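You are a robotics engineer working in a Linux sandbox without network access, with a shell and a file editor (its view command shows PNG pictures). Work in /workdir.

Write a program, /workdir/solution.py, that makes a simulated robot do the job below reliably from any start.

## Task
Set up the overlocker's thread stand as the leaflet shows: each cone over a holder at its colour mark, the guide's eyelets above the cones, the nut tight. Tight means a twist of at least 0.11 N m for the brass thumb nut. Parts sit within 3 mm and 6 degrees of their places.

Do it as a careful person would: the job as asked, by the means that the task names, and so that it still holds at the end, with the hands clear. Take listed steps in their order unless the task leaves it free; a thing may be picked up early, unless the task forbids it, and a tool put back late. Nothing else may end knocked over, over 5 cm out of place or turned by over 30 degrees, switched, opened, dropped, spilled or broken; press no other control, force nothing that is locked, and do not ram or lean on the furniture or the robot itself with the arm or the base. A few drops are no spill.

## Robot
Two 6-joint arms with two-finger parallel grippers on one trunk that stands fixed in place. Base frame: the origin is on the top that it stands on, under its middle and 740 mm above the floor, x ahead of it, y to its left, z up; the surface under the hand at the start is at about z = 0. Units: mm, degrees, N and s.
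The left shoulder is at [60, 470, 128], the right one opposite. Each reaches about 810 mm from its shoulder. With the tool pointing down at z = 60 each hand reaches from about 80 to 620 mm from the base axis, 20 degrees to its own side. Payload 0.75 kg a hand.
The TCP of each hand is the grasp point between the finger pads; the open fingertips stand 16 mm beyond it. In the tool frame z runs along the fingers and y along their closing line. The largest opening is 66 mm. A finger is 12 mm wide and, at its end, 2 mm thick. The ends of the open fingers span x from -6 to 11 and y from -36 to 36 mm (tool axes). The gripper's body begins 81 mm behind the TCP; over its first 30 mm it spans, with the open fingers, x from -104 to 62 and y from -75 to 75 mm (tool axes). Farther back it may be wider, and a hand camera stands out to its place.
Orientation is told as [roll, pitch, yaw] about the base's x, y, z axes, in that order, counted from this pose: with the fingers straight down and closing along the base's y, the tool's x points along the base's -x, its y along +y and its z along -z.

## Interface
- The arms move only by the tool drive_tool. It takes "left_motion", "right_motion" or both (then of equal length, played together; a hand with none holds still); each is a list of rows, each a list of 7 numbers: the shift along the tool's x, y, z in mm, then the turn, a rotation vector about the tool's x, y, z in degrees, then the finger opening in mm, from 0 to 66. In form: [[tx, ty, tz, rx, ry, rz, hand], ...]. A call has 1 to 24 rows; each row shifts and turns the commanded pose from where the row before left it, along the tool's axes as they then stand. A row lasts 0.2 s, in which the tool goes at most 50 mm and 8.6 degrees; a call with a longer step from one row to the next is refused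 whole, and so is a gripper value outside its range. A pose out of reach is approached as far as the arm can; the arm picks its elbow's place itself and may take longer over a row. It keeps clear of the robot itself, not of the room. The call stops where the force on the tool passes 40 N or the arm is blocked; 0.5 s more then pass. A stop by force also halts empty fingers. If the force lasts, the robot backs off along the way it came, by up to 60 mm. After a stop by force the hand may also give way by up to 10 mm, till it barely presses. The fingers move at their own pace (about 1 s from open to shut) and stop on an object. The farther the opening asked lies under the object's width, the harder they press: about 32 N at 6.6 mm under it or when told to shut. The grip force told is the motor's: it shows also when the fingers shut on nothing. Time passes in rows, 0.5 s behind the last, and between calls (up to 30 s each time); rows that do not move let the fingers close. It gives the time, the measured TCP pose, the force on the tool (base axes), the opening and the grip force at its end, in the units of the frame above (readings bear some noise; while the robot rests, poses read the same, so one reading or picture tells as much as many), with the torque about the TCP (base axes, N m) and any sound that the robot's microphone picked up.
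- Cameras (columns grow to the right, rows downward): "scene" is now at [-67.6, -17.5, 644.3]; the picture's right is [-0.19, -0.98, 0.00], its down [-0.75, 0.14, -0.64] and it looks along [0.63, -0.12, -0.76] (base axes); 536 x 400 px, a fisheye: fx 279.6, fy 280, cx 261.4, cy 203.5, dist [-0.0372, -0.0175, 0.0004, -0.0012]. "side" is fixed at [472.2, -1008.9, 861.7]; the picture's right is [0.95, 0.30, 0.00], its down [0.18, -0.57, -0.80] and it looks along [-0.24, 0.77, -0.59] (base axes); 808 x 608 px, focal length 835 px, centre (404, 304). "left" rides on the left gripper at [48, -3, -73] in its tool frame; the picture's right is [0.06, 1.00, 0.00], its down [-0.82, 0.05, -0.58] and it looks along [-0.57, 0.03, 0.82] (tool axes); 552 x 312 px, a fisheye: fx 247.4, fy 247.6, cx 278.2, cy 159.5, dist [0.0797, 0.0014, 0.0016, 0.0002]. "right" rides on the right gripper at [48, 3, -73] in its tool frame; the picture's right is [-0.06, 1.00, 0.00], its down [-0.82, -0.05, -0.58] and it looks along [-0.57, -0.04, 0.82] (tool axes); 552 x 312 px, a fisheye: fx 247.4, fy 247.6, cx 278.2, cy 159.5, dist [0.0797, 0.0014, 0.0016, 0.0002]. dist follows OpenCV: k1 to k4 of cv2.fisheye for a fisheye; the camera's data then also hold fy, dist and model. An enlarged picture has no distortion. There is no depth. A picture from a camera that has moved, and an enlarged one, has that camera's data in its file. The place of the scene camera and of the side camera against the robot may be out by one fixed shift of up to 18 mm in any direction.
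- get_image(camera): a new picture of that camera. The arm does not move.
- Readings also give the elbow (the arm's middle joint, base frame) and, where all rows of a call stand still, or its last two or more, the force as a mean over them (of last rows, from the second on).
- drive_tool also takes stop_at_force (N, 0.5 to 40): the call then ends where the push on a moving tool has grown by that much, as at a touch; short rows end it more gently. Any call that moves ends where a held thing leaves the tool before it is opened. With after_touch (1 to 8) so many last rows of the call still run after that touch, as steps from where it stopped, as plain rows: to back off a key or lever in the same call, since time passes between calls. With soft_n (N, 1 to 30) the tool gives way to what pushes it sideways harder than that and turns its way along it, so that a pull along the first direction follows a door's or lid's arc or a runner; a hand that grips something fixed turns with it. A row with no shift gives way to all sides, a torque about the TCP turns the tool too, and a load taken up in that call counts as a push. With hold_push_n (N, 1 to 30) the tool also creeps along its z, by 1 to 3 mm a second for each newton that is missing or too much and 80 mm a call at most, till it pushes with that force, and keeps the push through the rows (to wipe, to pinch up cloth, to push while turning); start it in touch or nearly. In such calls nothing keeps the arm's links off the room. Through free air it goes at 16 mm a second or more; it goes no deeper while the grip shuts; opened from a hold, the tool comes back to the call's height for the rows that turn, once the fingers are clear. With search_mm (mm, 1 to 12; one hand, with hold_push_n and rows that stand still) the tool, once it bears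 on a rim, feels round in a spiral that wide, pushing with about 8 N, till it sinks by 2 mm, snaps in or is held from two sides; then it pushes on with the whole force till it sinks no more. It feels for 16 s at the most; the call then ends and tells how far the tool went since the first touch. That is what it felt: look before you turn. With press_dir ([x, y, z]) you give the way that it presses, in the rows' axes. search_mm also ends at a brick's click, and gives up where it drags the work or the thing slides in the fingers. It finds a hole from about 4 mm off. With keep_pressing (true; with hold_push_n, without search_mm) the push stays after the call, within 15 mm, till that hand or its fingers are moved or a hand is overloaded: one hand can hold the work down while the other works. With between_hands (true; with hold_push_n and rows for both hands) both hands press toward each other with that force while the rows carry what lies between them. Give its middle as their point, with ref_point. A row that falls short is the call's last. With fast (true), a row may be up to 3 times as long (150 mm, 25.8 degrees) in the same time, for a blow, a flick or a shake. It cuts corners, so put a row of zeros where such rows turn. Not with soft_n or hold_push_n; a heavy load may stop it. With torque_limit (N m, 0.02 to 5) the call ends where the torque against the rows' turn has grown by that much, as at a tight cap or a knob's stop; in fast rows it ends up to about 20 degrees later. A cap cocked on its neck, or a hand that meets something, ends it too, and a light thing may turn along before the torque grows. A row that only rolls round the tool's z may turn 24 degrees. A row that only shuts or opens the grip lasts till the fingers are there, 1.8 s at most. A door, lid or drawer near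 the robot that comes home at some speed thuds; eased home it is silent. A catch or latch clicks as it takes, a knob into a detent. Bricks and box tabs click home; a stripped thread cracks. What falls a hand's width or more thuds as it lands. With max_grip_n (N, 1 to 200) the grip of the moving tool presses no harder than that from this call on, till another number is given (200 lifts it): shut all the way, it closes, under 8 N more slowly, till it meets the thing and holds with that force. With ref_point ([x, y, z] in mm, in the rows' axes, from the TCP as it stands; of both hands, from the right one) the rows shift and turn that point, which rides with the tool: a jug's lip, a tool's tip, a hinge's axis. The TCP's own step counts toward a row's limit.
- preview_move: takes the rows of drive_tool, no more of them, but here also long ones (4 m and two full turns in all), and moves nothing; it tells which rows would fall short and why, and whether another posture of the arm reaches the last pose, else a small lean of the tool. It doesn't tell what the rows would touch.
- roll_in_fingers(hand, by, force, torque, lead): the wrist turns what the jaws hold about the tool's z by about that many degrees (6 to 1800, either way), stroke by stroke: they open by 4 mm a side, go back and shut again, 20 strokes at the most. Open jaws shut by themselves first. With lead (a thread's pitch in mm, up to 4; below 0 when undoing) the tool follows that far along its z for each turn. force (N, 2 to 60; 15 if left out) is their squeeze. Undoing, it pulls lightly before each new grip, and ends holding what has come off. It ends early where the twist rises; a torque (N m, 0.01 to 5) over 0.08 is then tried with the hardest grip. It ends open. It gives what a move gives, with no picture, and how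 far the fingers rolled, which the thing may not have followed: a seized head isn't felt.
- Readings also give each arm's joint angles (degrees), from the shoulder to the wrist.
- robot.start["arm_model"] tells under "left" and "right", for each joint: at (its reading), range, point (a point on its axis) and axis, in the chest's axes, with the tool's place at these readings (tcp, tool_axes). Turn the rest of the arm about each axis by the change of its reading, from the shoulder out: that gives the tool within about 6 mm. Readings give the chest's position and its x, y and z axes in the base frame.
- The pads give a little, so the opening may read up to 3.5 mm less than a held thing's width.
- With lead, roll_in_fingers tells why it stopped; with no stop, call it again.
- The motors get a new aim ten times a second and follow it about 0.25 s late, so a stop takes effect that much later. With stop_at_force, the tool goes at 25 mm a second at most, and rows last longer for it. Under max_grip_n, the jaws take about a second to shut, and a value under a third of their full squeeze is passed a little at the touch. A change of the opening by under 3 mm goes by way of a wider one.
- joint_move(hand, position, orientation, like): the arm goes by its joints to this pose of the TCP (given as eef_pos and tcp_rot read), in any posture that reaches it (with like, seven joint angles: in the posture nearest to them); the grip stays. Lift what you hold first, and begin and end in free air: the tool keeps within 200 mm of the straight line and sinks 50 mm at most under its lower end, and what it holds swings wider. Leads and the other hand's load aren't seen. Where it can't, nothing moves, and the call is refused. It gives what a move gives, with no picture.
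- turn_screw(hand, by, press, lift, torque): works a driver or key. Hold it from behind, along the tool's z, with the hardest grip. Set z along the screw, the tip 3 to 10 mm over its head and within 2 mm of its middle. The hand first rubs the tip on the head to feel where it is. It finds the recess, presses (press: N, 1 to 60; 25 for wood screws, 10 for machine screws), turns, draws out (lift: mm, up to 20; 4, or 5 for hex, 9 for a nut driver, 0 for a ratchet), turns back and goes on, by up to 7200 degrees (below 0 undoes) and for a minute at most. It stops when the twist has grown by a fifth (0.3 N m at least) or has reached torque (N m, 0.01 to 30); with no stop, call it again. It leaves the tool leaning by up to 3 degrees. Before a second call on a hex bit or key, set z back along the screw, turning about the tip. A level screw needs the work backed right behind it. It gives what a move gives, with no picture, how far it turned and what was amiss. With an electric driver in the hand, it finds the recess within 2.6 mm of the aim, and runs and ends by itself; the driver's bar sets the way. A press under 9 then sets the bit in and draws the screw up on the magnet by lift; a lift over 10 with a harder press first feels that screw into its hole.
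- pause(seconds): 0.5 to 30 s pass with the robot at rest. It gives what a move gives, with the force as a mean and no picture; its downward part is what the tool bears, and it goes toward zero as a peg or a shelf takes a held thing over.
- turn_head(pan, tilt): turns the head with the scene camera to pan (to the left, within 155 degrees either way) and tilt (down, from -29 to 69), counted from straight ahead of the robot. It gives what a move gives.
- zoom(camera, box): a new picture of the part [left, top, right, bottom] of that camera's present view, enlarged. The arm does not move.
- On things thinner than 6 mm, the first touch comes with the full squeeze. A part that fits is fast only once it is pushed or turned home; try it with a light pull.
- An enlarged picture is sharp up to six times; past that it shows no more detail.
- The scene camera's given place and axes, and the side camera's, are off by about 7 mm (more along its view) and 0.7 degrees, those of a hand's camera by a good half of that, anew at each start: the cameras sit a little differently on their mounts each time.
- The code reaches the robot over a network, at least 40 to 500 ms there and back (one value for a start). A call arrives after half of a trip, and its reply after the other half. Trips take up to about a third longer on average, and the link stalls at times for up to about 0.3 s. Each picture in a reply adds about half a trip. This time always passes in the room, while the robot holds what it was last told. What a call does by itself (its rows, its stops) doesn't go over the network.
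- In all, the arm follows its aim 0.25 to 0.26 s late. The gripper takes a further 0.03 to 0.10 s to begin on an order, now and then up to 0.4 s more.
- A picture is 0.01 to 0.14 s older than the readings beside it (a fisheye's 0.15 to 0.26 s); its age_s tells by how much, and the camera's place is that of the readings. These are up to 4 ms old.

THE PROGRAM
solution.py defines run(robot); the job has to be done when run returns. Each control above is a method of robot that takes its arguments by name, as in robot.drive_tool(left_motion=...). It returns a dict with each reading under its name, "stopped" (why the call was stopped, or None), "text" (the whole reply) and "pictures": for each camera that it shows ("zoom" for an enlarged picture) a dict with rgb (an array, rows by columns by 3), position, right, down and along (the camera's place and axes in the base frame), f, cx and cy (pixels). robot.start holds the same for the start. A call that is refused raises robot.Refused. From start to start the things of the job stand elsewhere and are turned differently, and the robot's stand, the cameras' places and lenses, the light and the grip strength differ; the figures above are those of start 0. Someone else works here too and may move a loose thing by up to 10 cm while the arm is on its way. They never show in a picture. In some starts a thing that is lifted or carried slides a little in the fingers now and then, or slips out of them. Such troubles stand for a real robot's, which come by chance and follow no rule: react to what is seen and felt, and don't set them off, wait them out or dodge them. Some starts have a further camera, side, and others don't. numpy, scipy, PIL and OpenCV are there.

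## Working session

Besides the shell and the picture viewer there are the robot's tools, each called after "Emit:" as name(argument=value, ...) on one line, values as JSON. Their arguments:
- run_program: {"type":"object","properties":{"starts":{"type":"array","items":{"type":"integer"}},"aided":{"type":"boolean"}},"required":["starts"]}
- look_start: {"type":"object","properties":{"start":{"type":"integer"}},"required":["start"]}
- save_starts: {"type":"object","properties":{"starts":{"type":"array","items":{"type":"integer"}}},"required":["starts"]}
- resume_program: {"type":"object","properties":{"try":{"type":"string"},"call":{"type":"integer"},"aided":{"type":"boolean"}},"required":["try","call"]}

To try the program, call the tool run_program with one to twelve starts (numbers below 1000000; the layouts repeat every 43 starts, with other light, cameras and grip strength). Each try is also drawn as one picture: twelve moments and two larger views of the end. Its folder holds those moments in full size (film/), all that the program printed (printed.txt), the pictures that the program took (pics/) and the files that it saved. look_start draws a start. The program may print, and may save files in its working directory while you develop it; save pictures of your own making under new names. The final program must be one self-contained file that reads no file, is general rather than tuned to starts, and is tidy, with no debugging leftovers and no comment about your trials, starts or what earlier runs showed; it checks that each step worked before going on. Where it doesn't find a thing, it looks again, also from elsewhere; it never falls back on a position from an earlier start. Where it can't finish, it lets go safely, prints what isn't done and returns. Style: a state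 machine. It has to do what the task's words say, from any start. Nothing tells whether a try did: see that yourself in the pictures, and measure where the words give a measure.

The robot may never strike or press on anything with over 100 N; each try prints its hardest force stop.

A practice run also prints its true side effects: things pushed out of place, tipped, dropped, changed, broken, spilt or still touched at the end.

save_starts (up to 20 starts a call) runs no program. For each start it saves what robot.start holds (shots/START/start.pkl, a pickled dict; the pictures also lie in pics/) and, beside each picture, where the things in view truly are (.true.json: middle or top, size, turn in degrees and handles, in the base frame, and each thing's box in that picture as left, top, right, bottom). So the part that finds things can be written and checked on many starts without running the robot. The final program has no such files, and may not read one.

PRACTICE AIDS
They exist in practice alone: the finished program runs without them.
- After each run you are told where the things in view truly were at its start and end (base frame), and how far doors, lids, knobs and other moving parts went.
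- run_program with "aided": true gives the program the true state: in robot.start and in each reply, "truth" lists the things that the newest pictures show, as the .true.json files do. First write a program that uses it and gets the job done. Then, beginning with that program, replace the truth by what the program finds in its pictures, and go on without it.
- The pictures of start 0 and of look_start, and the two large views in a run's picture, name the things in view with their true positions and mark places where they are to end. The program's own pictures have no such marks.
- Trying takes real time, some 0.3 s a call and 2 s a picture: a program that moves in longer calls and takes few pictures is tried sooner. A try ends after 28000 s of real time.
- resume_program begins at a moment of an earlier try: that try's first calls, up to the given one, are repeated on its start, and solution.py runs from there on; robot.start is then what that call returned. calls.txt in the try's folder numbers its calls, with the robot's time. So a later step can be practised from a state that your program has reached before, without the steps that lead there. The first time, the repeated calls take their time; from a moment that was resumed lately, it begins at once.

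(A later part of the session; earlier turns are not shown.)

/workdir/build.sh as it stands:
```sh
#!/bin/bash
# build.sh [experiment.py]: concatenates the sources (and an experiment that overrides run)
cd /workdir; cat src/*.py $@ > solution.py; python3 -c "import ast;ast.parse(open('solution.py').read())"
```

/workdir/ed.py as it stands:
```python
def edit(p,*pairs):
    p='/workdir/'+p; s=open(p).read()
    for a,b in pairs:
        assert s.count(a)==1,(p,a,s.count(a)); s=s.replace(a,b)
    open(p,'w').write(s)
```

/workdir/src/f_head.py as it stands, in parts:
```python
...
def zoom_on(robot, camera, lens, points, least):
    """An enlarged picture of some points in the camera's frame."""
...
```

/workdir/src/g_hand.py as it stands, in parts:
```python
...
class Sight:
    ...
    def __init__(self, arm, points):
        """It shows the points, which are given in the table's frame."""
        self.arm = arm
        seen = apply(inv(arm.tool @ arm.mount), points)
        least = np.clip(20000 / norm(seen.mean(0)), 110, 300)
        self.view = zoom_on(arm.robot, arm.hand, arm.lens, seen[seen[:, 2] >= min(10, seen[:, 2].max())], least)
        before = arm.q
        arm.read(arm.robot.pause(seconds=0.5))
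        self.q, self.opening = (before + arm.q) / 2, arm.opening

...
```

```bash
cd /workdir && cat src/h_plan.py; cat x/harness.py x/drop2.py x/fixbody.py; cat t64.py; cat rp.py
```

```text
# ---------------------------------------------------------------------------------- planning

PINCH = vec(3, 0, 10)       # the middle of the fingertips' pads in the tool's frame
NUT_PINCH = vec(1.5, 0, 10)
HOVER = 14.0                # how far over its mouth a part is held to be looked at
MARGIN = 24.0               # the room that a way should leave round the hand and its load


def lattice(xs, ys, zs, radius):
    return [(x, y, z, radius) for x in xs for y in ys for z in zs]


HAND_BODY = np.array(
    lattice((-14, 0, 14), np.linspace(-72, 72, 11), (-90,), 10)
    + lattice((-28, 28), np.linspace(-28, 28, 5), (-90,), 10)
    + lattice((53,), (0,), (-78,), 14) + lattice((-55, -72, -88), (-12, 12), (-100, -130), 17)
    + lattice((0,), (0,), (-120, -150, -180, -205), 38), float)
FINGER = np.array(
    lattice((-2, 7), (2,), (13,), 3) + lattice((-3, 7), (5,), (3,), 5)
    + lattice((-4, 6), (8,), (-10,), 8) + lattice((-6, 6), (13,), (-27,), 12)
    + lattice((-6, 6), (15,), (-47, -67), 14), float)
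TIP_GRACE = 9.0     # the fingertips may come this much nearer to what lies under them


def hand_balls(opening):
    """Balls (x, y, z, radius) that fill the gripper, in the tool's frame."""
    finger = FINGER + (0, opening / 2, 0, 0)
    return np.r_[finger, finger * (1, -1, 1, 1), HAND_BODY]


def robot_shape(arms):
    """The head's pole and the arms' feet."""
    shape = Shape()
    shape.lathe([(52, 0), (52, 90)], weight=0)
    ends = vec(0, 0, 60), vec(-72, 0, 480)
    shape.hull([end + 30 * level(a) for end in ends for a in range(0, 360, 45)])
    for arm in arms:
        shape.lathe([(104, 0), (104, 15)], arm.chain.shoulder[:2], weight=0)
        shape.lathe([(76, 0), (76, 160)], arm.chain.shoulder[:2], weight=0)
    return shape


class Room:
    """What stands in the way: the table, and shapes at their poses."""

    def __init__(self, things):
        normals, offsets = [UP[None]], [np.zeros(1)]
        for shape, at in things:
            for n, d in shape.solids:
                normals.append(n @ at[:3, :3].T)
                offsets.append(d + normals[-1] @ at[:3, 3])
        self.firsts = np.cumsum([0] + [len(d) for d in offsets[:-1]])
        self.normals = np.concatenate(normals).astype(np.float32)
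        self.offsets = np.concatenate(offsets).astype(np.float32)[:, None]

    def distance(self, points, table=True):
        heights = self.normals @ points.astype(np.float32).T - self.offsets
        return np.maximum.reduceat(heights, self.firsts)[0 if table else 1:].min(0)

    def clearance(self, arm, tool, balls):
        """The least distance to it of the forearm and of balls in the tool's frame."""
        points = np.r_[apply(tool, balls[:, :3]), arm.chain.forearm(tool)]
        points[:2 * len(FINGER), 2] += TIP_GRACE * (balls[:2 * len(FINGER), 2] > -20)
        gaps = self.distance(points) - np.r_[balls[:, 3], 36, 36, 36]
        return min(float(gaps.min()), arm.chain.self_clearance(tool))


def ease(arm, tools, room, balls):
    """How well an arm can take these tool poses: 1 with room to spare, under 0 not at all."""
    score = min(1.0, *(arm.slack(tool) / 20 for tool in tools))
    for tool in tools:
        if score <= 0:
            return -1.0
        score = min(score, room.clearance(arm, tool, balls) / 12)
    for tool in (tools[0], tools[-1]):
        q = arm.solve(tool) if score > 0 else None
        if q is None:
            return -1.0
        score = min(score, arm.chain.spare(q) / 8, (q[4] - 8) / 12)
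    return score


def find_route(arm, goal, room, balls, least_height=0.0):
    """Corners of a low way to a pose that keeps the hand and its load clear of things."""
    start, best = arm.tool, (-math.inf, None)
    lowest = max(least_height, min(start[2, 3], goal[2, 3]))
    # Near its two ends a way may be as tight as the ends themselves are.
    ends = [(end, max(0, MARGIN - room.clearance(arm, end, balls))) for end in (start, goal)]
    for height, pull in itertools.product(lowest + np.arange(0, 260, 20), (0, 50, 110, 180, 400)):
        cost = 0.02 * (height - lowest) + 0.015 * pull
        for first, last in [(pull, 0), (0, pull), (pull, pull)] if pull else [(0, 0)]:
            score = MARGIN - cost
            if score <= best[0]:
                continue
            corners = [arm.drawn_in(shifted(end, UP * max(0, height - end[2, 3])), inward)
                       for end, inward in ((start, first), (goal, last))] + [goal]
            tools = arm.route([start] + corners, pace=0.6)
            for tool in tools:
                grace = max(tight - 0.3 * norm((tool - end)[:3, 3]) for end, tight in ends)
                score = min(score, room.clearance(arm, tool, balls) + max(grace, 0) - cost)
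                if score <= best[0] or arm.slack(tool) < min(2, arm.slack(start) - 1):
                    break
            else:
                best = (score, corners, cost) if arm.can_follow(tools) else best
    if best[1] is None or best[0] + best[2] < 6:
        raise Trouble(f"the {arm.hand} arm has no free way to {goal[:3, 3].round()}")
    return best[1]


def views_of(arms, place, things):
    """Arms with poses from which their cameras look down on a place, the clearest first."""
    room, ring = Room(things), place + [40 * level(a) for a in range(0, 360, 30)]
    views = []
    for arm, askew in itertools.product(arms, (0, 50, -50, 100, -100)):
        for lean in (-20, -5, 10, 25):
            turn = tool_rotation(heading(place - arm.chain.shoulder) + askew, lean) @ arm.mount[:3, :3]
            eye = place - 290 * turn[:, 2]
            tool = pose(eye, turn) @ inv(arm.mount)
            if ease(arm, [tool], room, hand_balls(OPEN)) > 0.7:
                cost = covered(eye, ring, things).mean() + 0.006 * lean + 0.001 * abs(askew)
                views.append((cost, arm, tool))
                break
    return [view[1:] for view in sorted(views, key=lambda view: view[0])]


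class Grip:
    """A way for an arm to hold a part: the tool heads so far off its x, and leans off its axis."""

    def __init__(self, arm, kind, turn, lean, shift=(0, 0, 0)):
        self.arm, self.kind, self.turn, self.lean = arm, kind, turn, lean
        self.pinch, self.pad = kind.pinch + shift, NUT_PINCH if kind is NUT else PINCH
        self.held = pose(self.pad) @ inv(pose(self.pinch, tool_rotation(turn, lean)))
        self.width = kind.width(turn) - kind.taper * shift[2]
        self.opening = min(OPEN, self.width + 22)
        self.standoff = max(55, (kind.height - self.pinch[2]) * math.cos(math.radians(lean)) + 30)

    def tool(self, where):
        """The tool's pose on the part that stands so."""
        return where @ inv(self.held)

    def rate(self, where, room):
        """How well the part can be taken from, or left at, a pose: 1 at best, under 0 not at all."""
        tool, arm = self.tool(where), self.arm
        tools = [backed(tool, self.standoff), tool, shifted(tool, UP * lift_for(self.kind, where))]
        askew = wrap(heading(tool[:3, 1]) - 90 - heading(tool[:3, 3] - arm.chain.shoulder))
        lean = math.degrees(math.acos(np.clip(-tool[2, 2], -1, 1)))
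        cost = lean_cost(self.kind, lean) + 0.0012 * abs(askew)
        cost += 0.004 * np.clip(50 - arm.slack(tool), 0, 50)
        return ease(arm, tools, room, hand_balls(self.opening)) * (1 - cost) * trust_in(self)


def lean_cost(kind, lean):
    return 0.005 * abs(lean) + 0.015 * min(abs(lean), 21) * (kind is NUT)


def trust_in(grip):
    """Less than 1 for a grip that has failed more than once."""
    return 0.7 ** max(0, grip.arm.failures[grip.kind, grip.lean] - 1)


def lift_for(kind, where):
    """How far a part must rise to be clear of its seat, the rack or the table."""
    in_seat = where[2, 2] > 0.7 and kind.seat - 4 < where[2, 3] < kind.mouth + 4
    return kind.mouth + HOVER - where[2, 3] if in_seat else 32.0


class Transfer:
    """A planned move of a part: the grip, and the pose at which the part is to end."""

    def __init__(self, score=0.0, grip=None, goal=None):
        self.score, self.grip, self.goal = score, grip, goal


def best_heading(arm, kind, where, lean, room, least):
    """For a round part: the score of the best heading of the tool, and that heading."""
    bearing = heading(where[:3, 3] - arm.chain.shoulder)
    best = (least, bearing)
    for askew in (0, 15, -15, 30, -30, 50, -50, 70, -70, 90, -90, 115, -115):
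        if best[0] < 1 - lean_cost(kind, lean) - 0.0012 * abs(askew):
            grip = Grip(arm, kind, bearing + askew - yaw_of(where), lean)
            best = max(best, (grip.rate(where, room), bearing + askew))
    return best


def plan_transfer(arms, kind, start, goal, room):
    """The best way for one arm to take a part from start to goal."""
    best = Transfer()
    leans = (0, 4, 8, 12, 16, 21) if kind is NUT else (0, 10, 20, 30, 40, 50)
    for lean, sign, arm in itertools.product(leans, (1, -1), arms):
        if best.score >= 1 - lean_cost(kind, lean):
            break
        radii = [apart(end, pose(arm.chain.shoulder)) for end in (start, goal)]
        backward = lean and (kind.period or min(radii) < 230)
        if max(radii) > 620 + 3.5 * lean or sign < 0 and not backward:
            continue
        lean *= sign
        if kind.period:
            for grip in (Grip(arm, kind, turn, lean) for turn in kind.turns()):
                score = grip.rate(goal, room)
                if score > best.score and (score := min(score, grip.rate(start, room))) > best.score:
                    best = Transfer(score, grip, goal)
        else:
            score, last = best_heading(arm, kind, goal, lean, room, best.score)
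            if score > best.score:
                other, first = best_heading(arm, kind, start, lean, room, best.score)
                if other > best.score:
                    grip = Grip(arm, kind, first - yaw_of(start), lean)
                    best = Transfer(min(score, other), grip, upright(*goal[:3, 3], last - grip.turn))
    return best


def free_spots(kind, start, goal, room):
    """Poses on the table with room round a part, those that lie best between two poses first."""
    yaws = (0, 45, -45, 90, -90) if kind is GUIDE else (yaw_of(goal),)
    outline = kind.outline[kind.outline[:, 2] < 15] * (1, 1, 0)
    spots = []
    for x, y, yaw in itertools.product(range(70, 520, 25), range(-400, 401, 25), yaws):
        spot = upright(x, y, 0, yaw)
        gap = room.distance(apply(spot, outline) + 14 * UP, table=False).min()
        if gap > 22:
            detour = apart(spot, goal) + 0.5 * apart(spot, start)
            spots.append((detour - 4 * min(gap, 60) + 0.5 * x, spot))
    return [spot for _, spot in sorted(spots, key=lambda pair: pair[0])]


def plan_relay(arms, kind, start, goal, room, later_room):
    """The first of two transfers by way of a free spot; its score is the poorer of the two."""
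    best, tried = Transfer(), []
    for spot in free_spots(kind, start, goal, room):
        if apart(spot, start) < 30 or any(np.abs(untwist(inv(t) @ spot)).max() < 40 for t in tried):
            continue
        tried.append(spot)
        second = plan_transfer(arms, kind, spot, goal, later_room)
        if second.score > best.score:
            first = plan_transfer(arms, kind, start, spot, room)
            first.score = min(first.score, second.score)
            best = max(best, first, key=lambda transfer: transfer.score)
        if best.score > 0.85 - 0.01 * len(tried):
            break
    return best


def any_grips(arms, kind, where, room):
    """All grips from above on a part in any pose, with their scores, the best first."""
    floor, itself = apply(where, kind.points)[:, 2].min(), Room([(kind.shape, where)])
    grips = []
    for turn, lean in itertools.product(kind.turns(), range(-180, 180, 9)):
        _, closing, reaching = (where[:3, :3] @ tool_rotation(turn, lean))[2]
        for shift in kind.shifts if reaching < -0.58 and abs(closing) < 0.45 else ():
            too_low = max(0, floor + 9.5 - apply(where, kind.pinch + shift)[2])
            for grip in (Grip(arm, kind, turn, lean, shift + too_low * where[2, :3]) for arm in arms):
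                body = apply(grip.tool(where), HAND_BODY[:, :3])
                if np.all(itself.distance(body, table=False) > HAND_BODY[:, 3] + 4):
                    grips.append((grip.rate(where, room), grip))
    return sorted(grips, key=lambda pair: -pair[0])


def plan_rescue(kind, grips, start, goal, room):
    """The best way, with one of some scored grips, to a free spot: standing, or else lying handily."""
    best, spots = Transfer(), free_spots(kind, goal, start, room)[:150:6]
    for tilt in (0, kind.lying, -kind.lying) if kind.lying else (0,):
        rests = [(score, grip, kind.resting(rot(tool_rotation(grip.turn)[:, 1] * tilt)))
                 for score, grip in grips]
        rests = [(score, grip, rest) for score, grip, rest in rests if grip.tool(rest)[2, 2] < -0.4]
        for (score, grip, rest), spot, askew in itertools.product(rests[:24], spots, (0, 50, -50)):
            if score <= best.score + 0.02:
                break
            yaw = heading(spot[:3, 3] - grip.arm.chain.shoulder) + askew
            end = upright(*spot[:3, 3], yaw + 90 - heading(grip.tool(rest)[:3, 1])) @ rest
            if room.distance(apply(end, kind.outline), table=False).min() > 18:
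                score = min(score, grip.rate(end, room) * (1 - apart(end, start) / 1500))
                if tilt and score > best.score:     # it has to be stood up from there
                    raising = Grip(grip.arm, kind, grip.turn, math.copysign(54, tilt))
                    score = min(score, raising.rate(shifted(end, 4 * UP), room))
                best = max(best, Transfer(score, grip, end), key=lambda transfer: transfer.score)
        if best.score > 0.12:
            break
    return best


class Stroke:
    """A way to turn the nut: the leaning hand swings round the stud, so far to either side."""

    def __init__(self, arm, lean, swing, pinch):
        self.arm, self.kind, self.lean, self.swing, self.pinch = arm, NUT, lean, swing, pinch

    def tool(self, angle, press=0.0):
        turn = tool_rotation(heading(self.pinch - self.arm.chain.shoulder) + angle, self.lean)
        return pose(self.pinch - press * UP, turn) @ pose(-NUT_PINCH)

    def arc(self, end, step=7.5, press=0.0):
        """Poses from the hand's present heading to an angle."""
        start = wrap(heading(-self.arm.tool[:3, 0]) - heading(self.pinch - self.arm.chain.shoulder))
        angles = np.linspace(start, end, math.ceil(abs(end - start) / step) + 1)
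        return [self.tool(angle, press) for angle in angles[1:]]

    def rate(self, room):
        tools = [self.tool(self.swing), backed(self.tool(0), 50), self.tool(-self.swing)]
        spare = min(1.0, *(0.5 + self.arm.slack(tool) / 80 for tool in tools))
        worth = (self.swing + 40 - 0.3 * self.lean) * spare * trust_in(self)
        return max(0, ease(self.arm, tools, room, hand_balls(40))) * worth


def plan_stroke(arms, pinch, room):
    strokes = [Stroke(arm, lean, swing, pinch)
               for arm in arms for lean in (0, 8, 15, 22, 29, 36) for swing in (56, 45, 30, 20)]
    best = max(strokes, key=lambda stroke: stroke.rate(room))
    if best.rate(room) <= 0:
        raise Trouble("the nut is out of reach")
    return best




# ---- development harness: logs, checkpoints
import pickle,sys,types,time,os,traceback
np.set_printoptions(precision=2,suppress=True,linewidth=190)
_m=types.ModuleType('sol'); sys.modules['sol']=_m
for _n,_c in list(globals().items()):
    if isinstance(_c,type) and _c.__module__==__name__: _c.__module__='sol'; setattr(_m,_n,_c)
_FIX={n:v for n,v in globals().items() if isinstance(v,(Kind,Shape))}; _FIX.update({'c'+k:v for k,v in CONES.items()})
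_FIX.update({f'{n}_lying{i}':f for n,v in _FIX.items() if isinstance(v,PartKind) for i,f in enumerate(v.fallen)})
_FIX.update({'s'+n:v.shape for n,v in _FIX.items() if isinstance(v,Kind)})
_FIX.update({'mate'+k.name:v for k,v in MATES.items()})
_LOG=open('log.txt','w'); _VIEWS=[]; CTX={}
import builtins
def log(*a): builtins.print(*a,file=_LOG,flush=True)
class Counter:
    def __init__(s,r,n=0): s._r,s.n,s.start,s.Refused,s.t=r,n,r.start,r.Refused,0
    def __getattr__(s,k):
        def call(**kw):
            s.n+=1; r=getattr(s._r,k)(**kw); s.t=r.get('time',s.t); s.last=r
            tx=r.get('text','')
            o=[l[:200] for l in tx.split('\n') if 'ound' in l or 'hear' in l or 'reach' in l]
            if r.get('stopped') or o: log('   !!',s.n,k,r.get('stopped'),o)
            return r
        return call
def _save(job,state):
    ids={id(v):n for n,v in _FIX.items()}
    class P(pickle.Pickler):
        def persistent_id(s,o): return 'robot' if o is job.robot else ids.get(id(o))
    h=job.head; keep=dict(h.__dict__); h.maps={}; h.soft=None; h.view=None; h.news=1.0; h.memory={k:v.astype(np.float16) for k,v in h.memory.items()}
    for a in job.arms: a.lens.rgb=a.lens.tones=None; a.reply={k:v for k,v in a.reply.items() if k not in('pictures','truth')}
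    os.makedirs('ck',exist_ok=True); P(open(f'ck/{job.robot.n}.pkl','wb')).dump((job,state)); h.__dict__.update(keep)
def _load(path,robot):
    class U(pickle.Unpickler):
        def persistent_load(s,n): return robot if n=='robot' else _FIX[n]
    return U(open(path,'rb')).load()
def _wrap(cls,name,after,before=None):
    f=getattr(cls,name)
    def g(s,*a,**k):
        b=before(s,*a,**k) if before else None; r=f(s,*a,**k); after(s,r,b,*a,**k); return r
    g.__name__=name; setattr(cls,name,g)
def _found(s,r,b,shape,guess,*a,**k):
    nm=[n for n,v in _FIX.items() if v is shape][0]
    log(f'   find#{s.arm.robot.n} {nm} {r.support:.2f} n{r.count}',untwist(inv(guess)@r.pose))
    if CTX.get('views'): _VIEWS.append(dict(n=s.arm.robot.n,name=nm,view={**s.view.__dict__,'rgb':s.view.rgb.astype(np.uint8),'tones':None},cam=s.camera,pose=r.pose,guess=guess,mount=s.arm.mount,opening=s.opening,state=CTX['state'],support=r.support))
_wrap(Sight,'find',_found)
_wrap(Sight,'fix_stand',lambda s,r,b,*a:log('   stand',r,untwist(inv(b)@s.camera)),lambda s,*a:s.camera)
_wrap(Sight,'fix_fingers',lambda s,r,b:log('   fingers',r,untwist(inv(s.arm.told_mount)@s.arm.mount)))
def _creep(s,r,b,point,target,gap,tolerance): log(f'   creep {r} calls {s.robot.n-b[0]}',b[1],'->',apply(s.tool,point)-target)
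_wrap(Arm,'creep',_creep,lambda s,point,target,**k:(s.robot.n,apply(s.tool,point)-target))
def _pos(s):
    j=CTX['job']; return (untwist(inv(pose([*j.goal[:2,3],0],j.goal[:3,:3]))@s.tool@j.held) if j.held is not None else s.tool[:3,3].round(1))
_wrap(Arm,'lower',lambda s,r,b,d:log(f'   lower {d:.1f}',_pos(s),'F',s.force,'g',s.opening))
_wrap(Arm,'stir',lambda s,r,b,p,rad,ph:log(f'   stir {rad}',_pos(s),'F',s.force))
_wrap(Arm,'move',lambda s,r,b,*c,**k:log(f'   move#{s.robot.n} {s.hand[0]} {len(c)}',c[-1][:3,3].round(),'err',(s.tool-c[-1])[:3,3].round(1),f'slack {s.slack(s.tool):.0f} g {s.opening}'))
_wrap(Eye,'misses',lambda s,r,b,k,w,c:r and log('   head misses',k.name,w[:2,3]))
def _nm(k): return [n for n,v in _FIX.items() if v is k][0]
_wrap(Eye,'find',lambda s,r,b,k,n,*a:n and log(f'   {s.name} finds#{s.robot.n}',_nm(k),[(round(sp,2),*w[:3,3].round().tolist(),round(yaw_of(w))) for sp,w in r]))
_wrap(Scene,'seek_fallen',lambda s,r,b,e,k,fs,g:log(f'   {e.name} fallen#{e.robot.n}',_nm(k),len(fs),f'{r.support:.2f}',*(() if r.pose is None else (r.pose[:3,3].round(),'axis',r.pose[:3,2]))))
def _examined(s,r,b,kind,guess,*a,**k):
    if CTX['state']=='check': log(f'   HEAD#{s.robot.n} {kind.name} {r.support:.2f} n{r.count}',untwist(inv((CTX['job'].seat or types.SimpleNamespace(pose=guess)).pose)@r.pose))
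    if CTX.get('views'): _VIEWS.append(dict(n=s.robot.n,name='s'+_nm(kind),eye=s.name,cam=s.camera,pose=r.pose,guess=guess,state=CTX['state'],support=r.support))
_wrap(Eye,'examine',_examined)
_wrap(Arm,'wind',lambda s,r,b,t,q:log(f'   wind#{s.robot.n} {r}',(s.tool-t[-1])[:3,3].round(1),s.opening))
Arm.force=property(lambda s:vec(*s.reply[s.hand+'_ft_force']))
def print(*a):
    import builtins; j=CTX.get('job'); t=' '.join(map(str,a))[:260]; builtins.print(f'#{j.robot.n if j else 0}',t); log('PRINT',t)
def drive_job(job,state,stop=None):
    CTX['job']=job; t0=time.time()
    while state:
        n=state.__name__; CTX['state']=n
        if n in('fetch','tighten','straighten','recover','align','finish','search','choose','centre','check'): _save(job,n)
        g=job.grip
        log(f'#{job.robot.n} t{job.robot.t:.0f} r{time.time()-t0:.0f} {n}',*((_nm(g.kind),g.arm.hand,'lean',g.lean,'turn',round(g.turn),'from',job.part.pose[:3,3].round(),'to',job.goal[:3,3].round(),'' if job.seat else f'RELAY axis {job.part.pose[:3,2]} -> {job.goal[:3,2]} pinch {g.pinch}') if n=='fetch' else ()))
        if n==stop or CTX.get('stop') or time.time()-t0>CTX.get('limit',2500) or sum(job.troubles.values())>CTX.get('most',9): break
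        try: state=job.step(state)
        except Exception: print(traceback.format_exc()[-250:]); log(traceback.format_exc()); break
    print('end',f't{job.robot.t:.0f} calls {job.robot.n} seated',sum(p.seat is not None for p in job.scene.parts),'troubles',dict(job.troubles))
    if _VIEWS: pickle.dump(_VIEWS,open('views.pkl','wb'))
def begin(robot):
    r=Counter(robot)
    if robot.start.get('time',0)>0:
        path=open('/workdir/resume.txt').read().strip(); job,n=_load(path,r); job.troubles.clear(); r.n=int(os.path.basename(path)[:-4]); CTX['job']=job
        if n=='choose' and job.head.view is None: pass
        return job,getattr(job,n)
    job=Job(r); return job,job.prepare
def run(robot):
    CTX['views']=True
    drive_job(*begin(robot))


# ---- development: let go of cones and the guide on purpose; ends once the cones stand
SHARE={'holder':0,'cone':.8,'mast':0,'guide':1,'nut':0}
_choose=Job.choose
def choose(s):
    if not any(q.step<=1 for q in s.scene.open_seats()): CTX['stop']=True
    return _choose(s)
Job.choose=choose
def run(robot):
    CTX.update(views=True,most=14,limit=3600)
    drive_job(*begin(robot))

_begin=begin
def run(robot):
    CTX['views']=True
    job,state=_begin(robot); job.scene.robot_body=(robot_shape(job.arms),np.eye(4))
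    for p in job.scene.parts: p.__dict__.setdefault('last',None); p.__dict__.setdefault('traces',[])
    part=job.part; _rel=Job.release
    def release(s):
        r=_rel(s); CTX['stop']=s.part is part and s.goal[2,2]>.99; return r
    Job.release=release
    drive_job(job,state)
from rp import *
from lv import views,shape_of
from rp import _FIX
for run,lo,hi in (('039_start48',667,681),('039_start48',712,729),('039_start57',504,518),('039_start57',374,386)):
    ck=max(c for c in cks(run) if c<=lo); job,_=load(run,ck); room=job.scene.room(); kind=CONES['teal']
    for d in views(run):
        if 'eye' in d and lo<d['n']<=hi:
            f=_FIX[d['name'][1:]]; p=d['pose']@f.rest
            print(run,d['n'],d['name'],round(d['support'],2),d['guess'][:3,3].round(),round(yaw_of(d['guess'])),p[:3,3].round(),p[:3,2],round(float(room.distance(apply(p,kind.outline)).min()),1))
# offline replay helpers
from dev import *
import types,os,re
_m=types.ModuleType('sol'); sys.modules['sol']=_m
for _n,_c in list(globals().items()):
    if isinstance(_c,type): setattr(_m,_n,_c)
_FIX={n:v for n,v in globals().items() if isinstance(v,(Kind,Shape))}; _FIX.update({'c'+k:v for k,v in CONES.items()})
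_FIX.update({f'{n}_lying{i}':f for n,v in _FIX.items() if isinstance(v,PartKind) for i,f in enumerate(v.fallen)})
_FIX.update({'s'+n:v.shape for n,v in _FIX.items() if isinstance(v,Kind)})
_FIX.update({'mate'+k.name:v for k,v in MATES.items()})
def load(run,n,robot=None):
    class U(pickle.Unpickler):
        def persistent_load(s,k): return robot if k=='robot' else _FIX[k]
    return U(open(f'/workdir/runs/{run}/ck/{n}.pkl','rb')).load()
def cks(run): return sorted(int(f[:-4]) for f in os.listdir(f'/workdir/runs/{run}/ck'))
def pictures(run,what='zoom'):
    calls=[int(l.split()[0]) for l in open(f'/workdir/runs/{run}/calls.txt') if l.split()[-1]==('zoom' if what=='zoom' else 'get_image')]
    files=sorted(glob.glob(f'/workdir/runs/{run}/pics/*_{what}.png'),key=lambda f:int(os.path.basename(f).split('_')[0]))
    files=[f for f in files if not os.path.basename(f).startswith('000')]
    return dict(zip(calls[::-1],[f[:-4] for f in files][::-1]))
def sight(arm,path):
    s=Sight.__new__(Sight); s.arm=arm; s.view=View(loadpic(path)); s.q=arm.q; s.opening=arm.opening; return s
```

```bash
cd /workdir && ls runs | awk -F_ '{a[$1]=a[$1]" "$2} END{for(k in a) print k, a[k]}' | sort | sed 's/start//g' | tail -22; df -h /workdir | tail -1; du -sh runs
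python3 - <<'E'
from ed import edit
edit('src/g_hand.py',("""        self.view = zoom_on(arm.robot, arm.hand, arm.lens, seen[seen[:, 2] >= min(10, seen[:, 2].max())], least)
""","""        ahead = seen[seen[:, 2] >= min(10, seen[:, 2].max())]
        self.view = zoom_on(arm.robot, arm.hand, arm.lens, ahead, least)
"""))
E
./build.sh x/harness.py; awk 'length>105' src/*.py
```

```text
018  1
019  1
020  1
021  1
022  1
023  1
024  1
025  0 13 2 3
026  4 6
027  4 6
028  0
029  0 1
030  13 16 28 6
031  19 20 25 3
032  20
033  20
034  10 11 12 14 17 23 27 29 5 7 8 9
035  5
036  1 15 18 21 22 24 26 4 43 45 46 49
037  1
038  1
039  47 48 50 51 52 53 54 55 56 57 59 62
/dev/vda        252G   14G   68G  17% /
12G	runs
```

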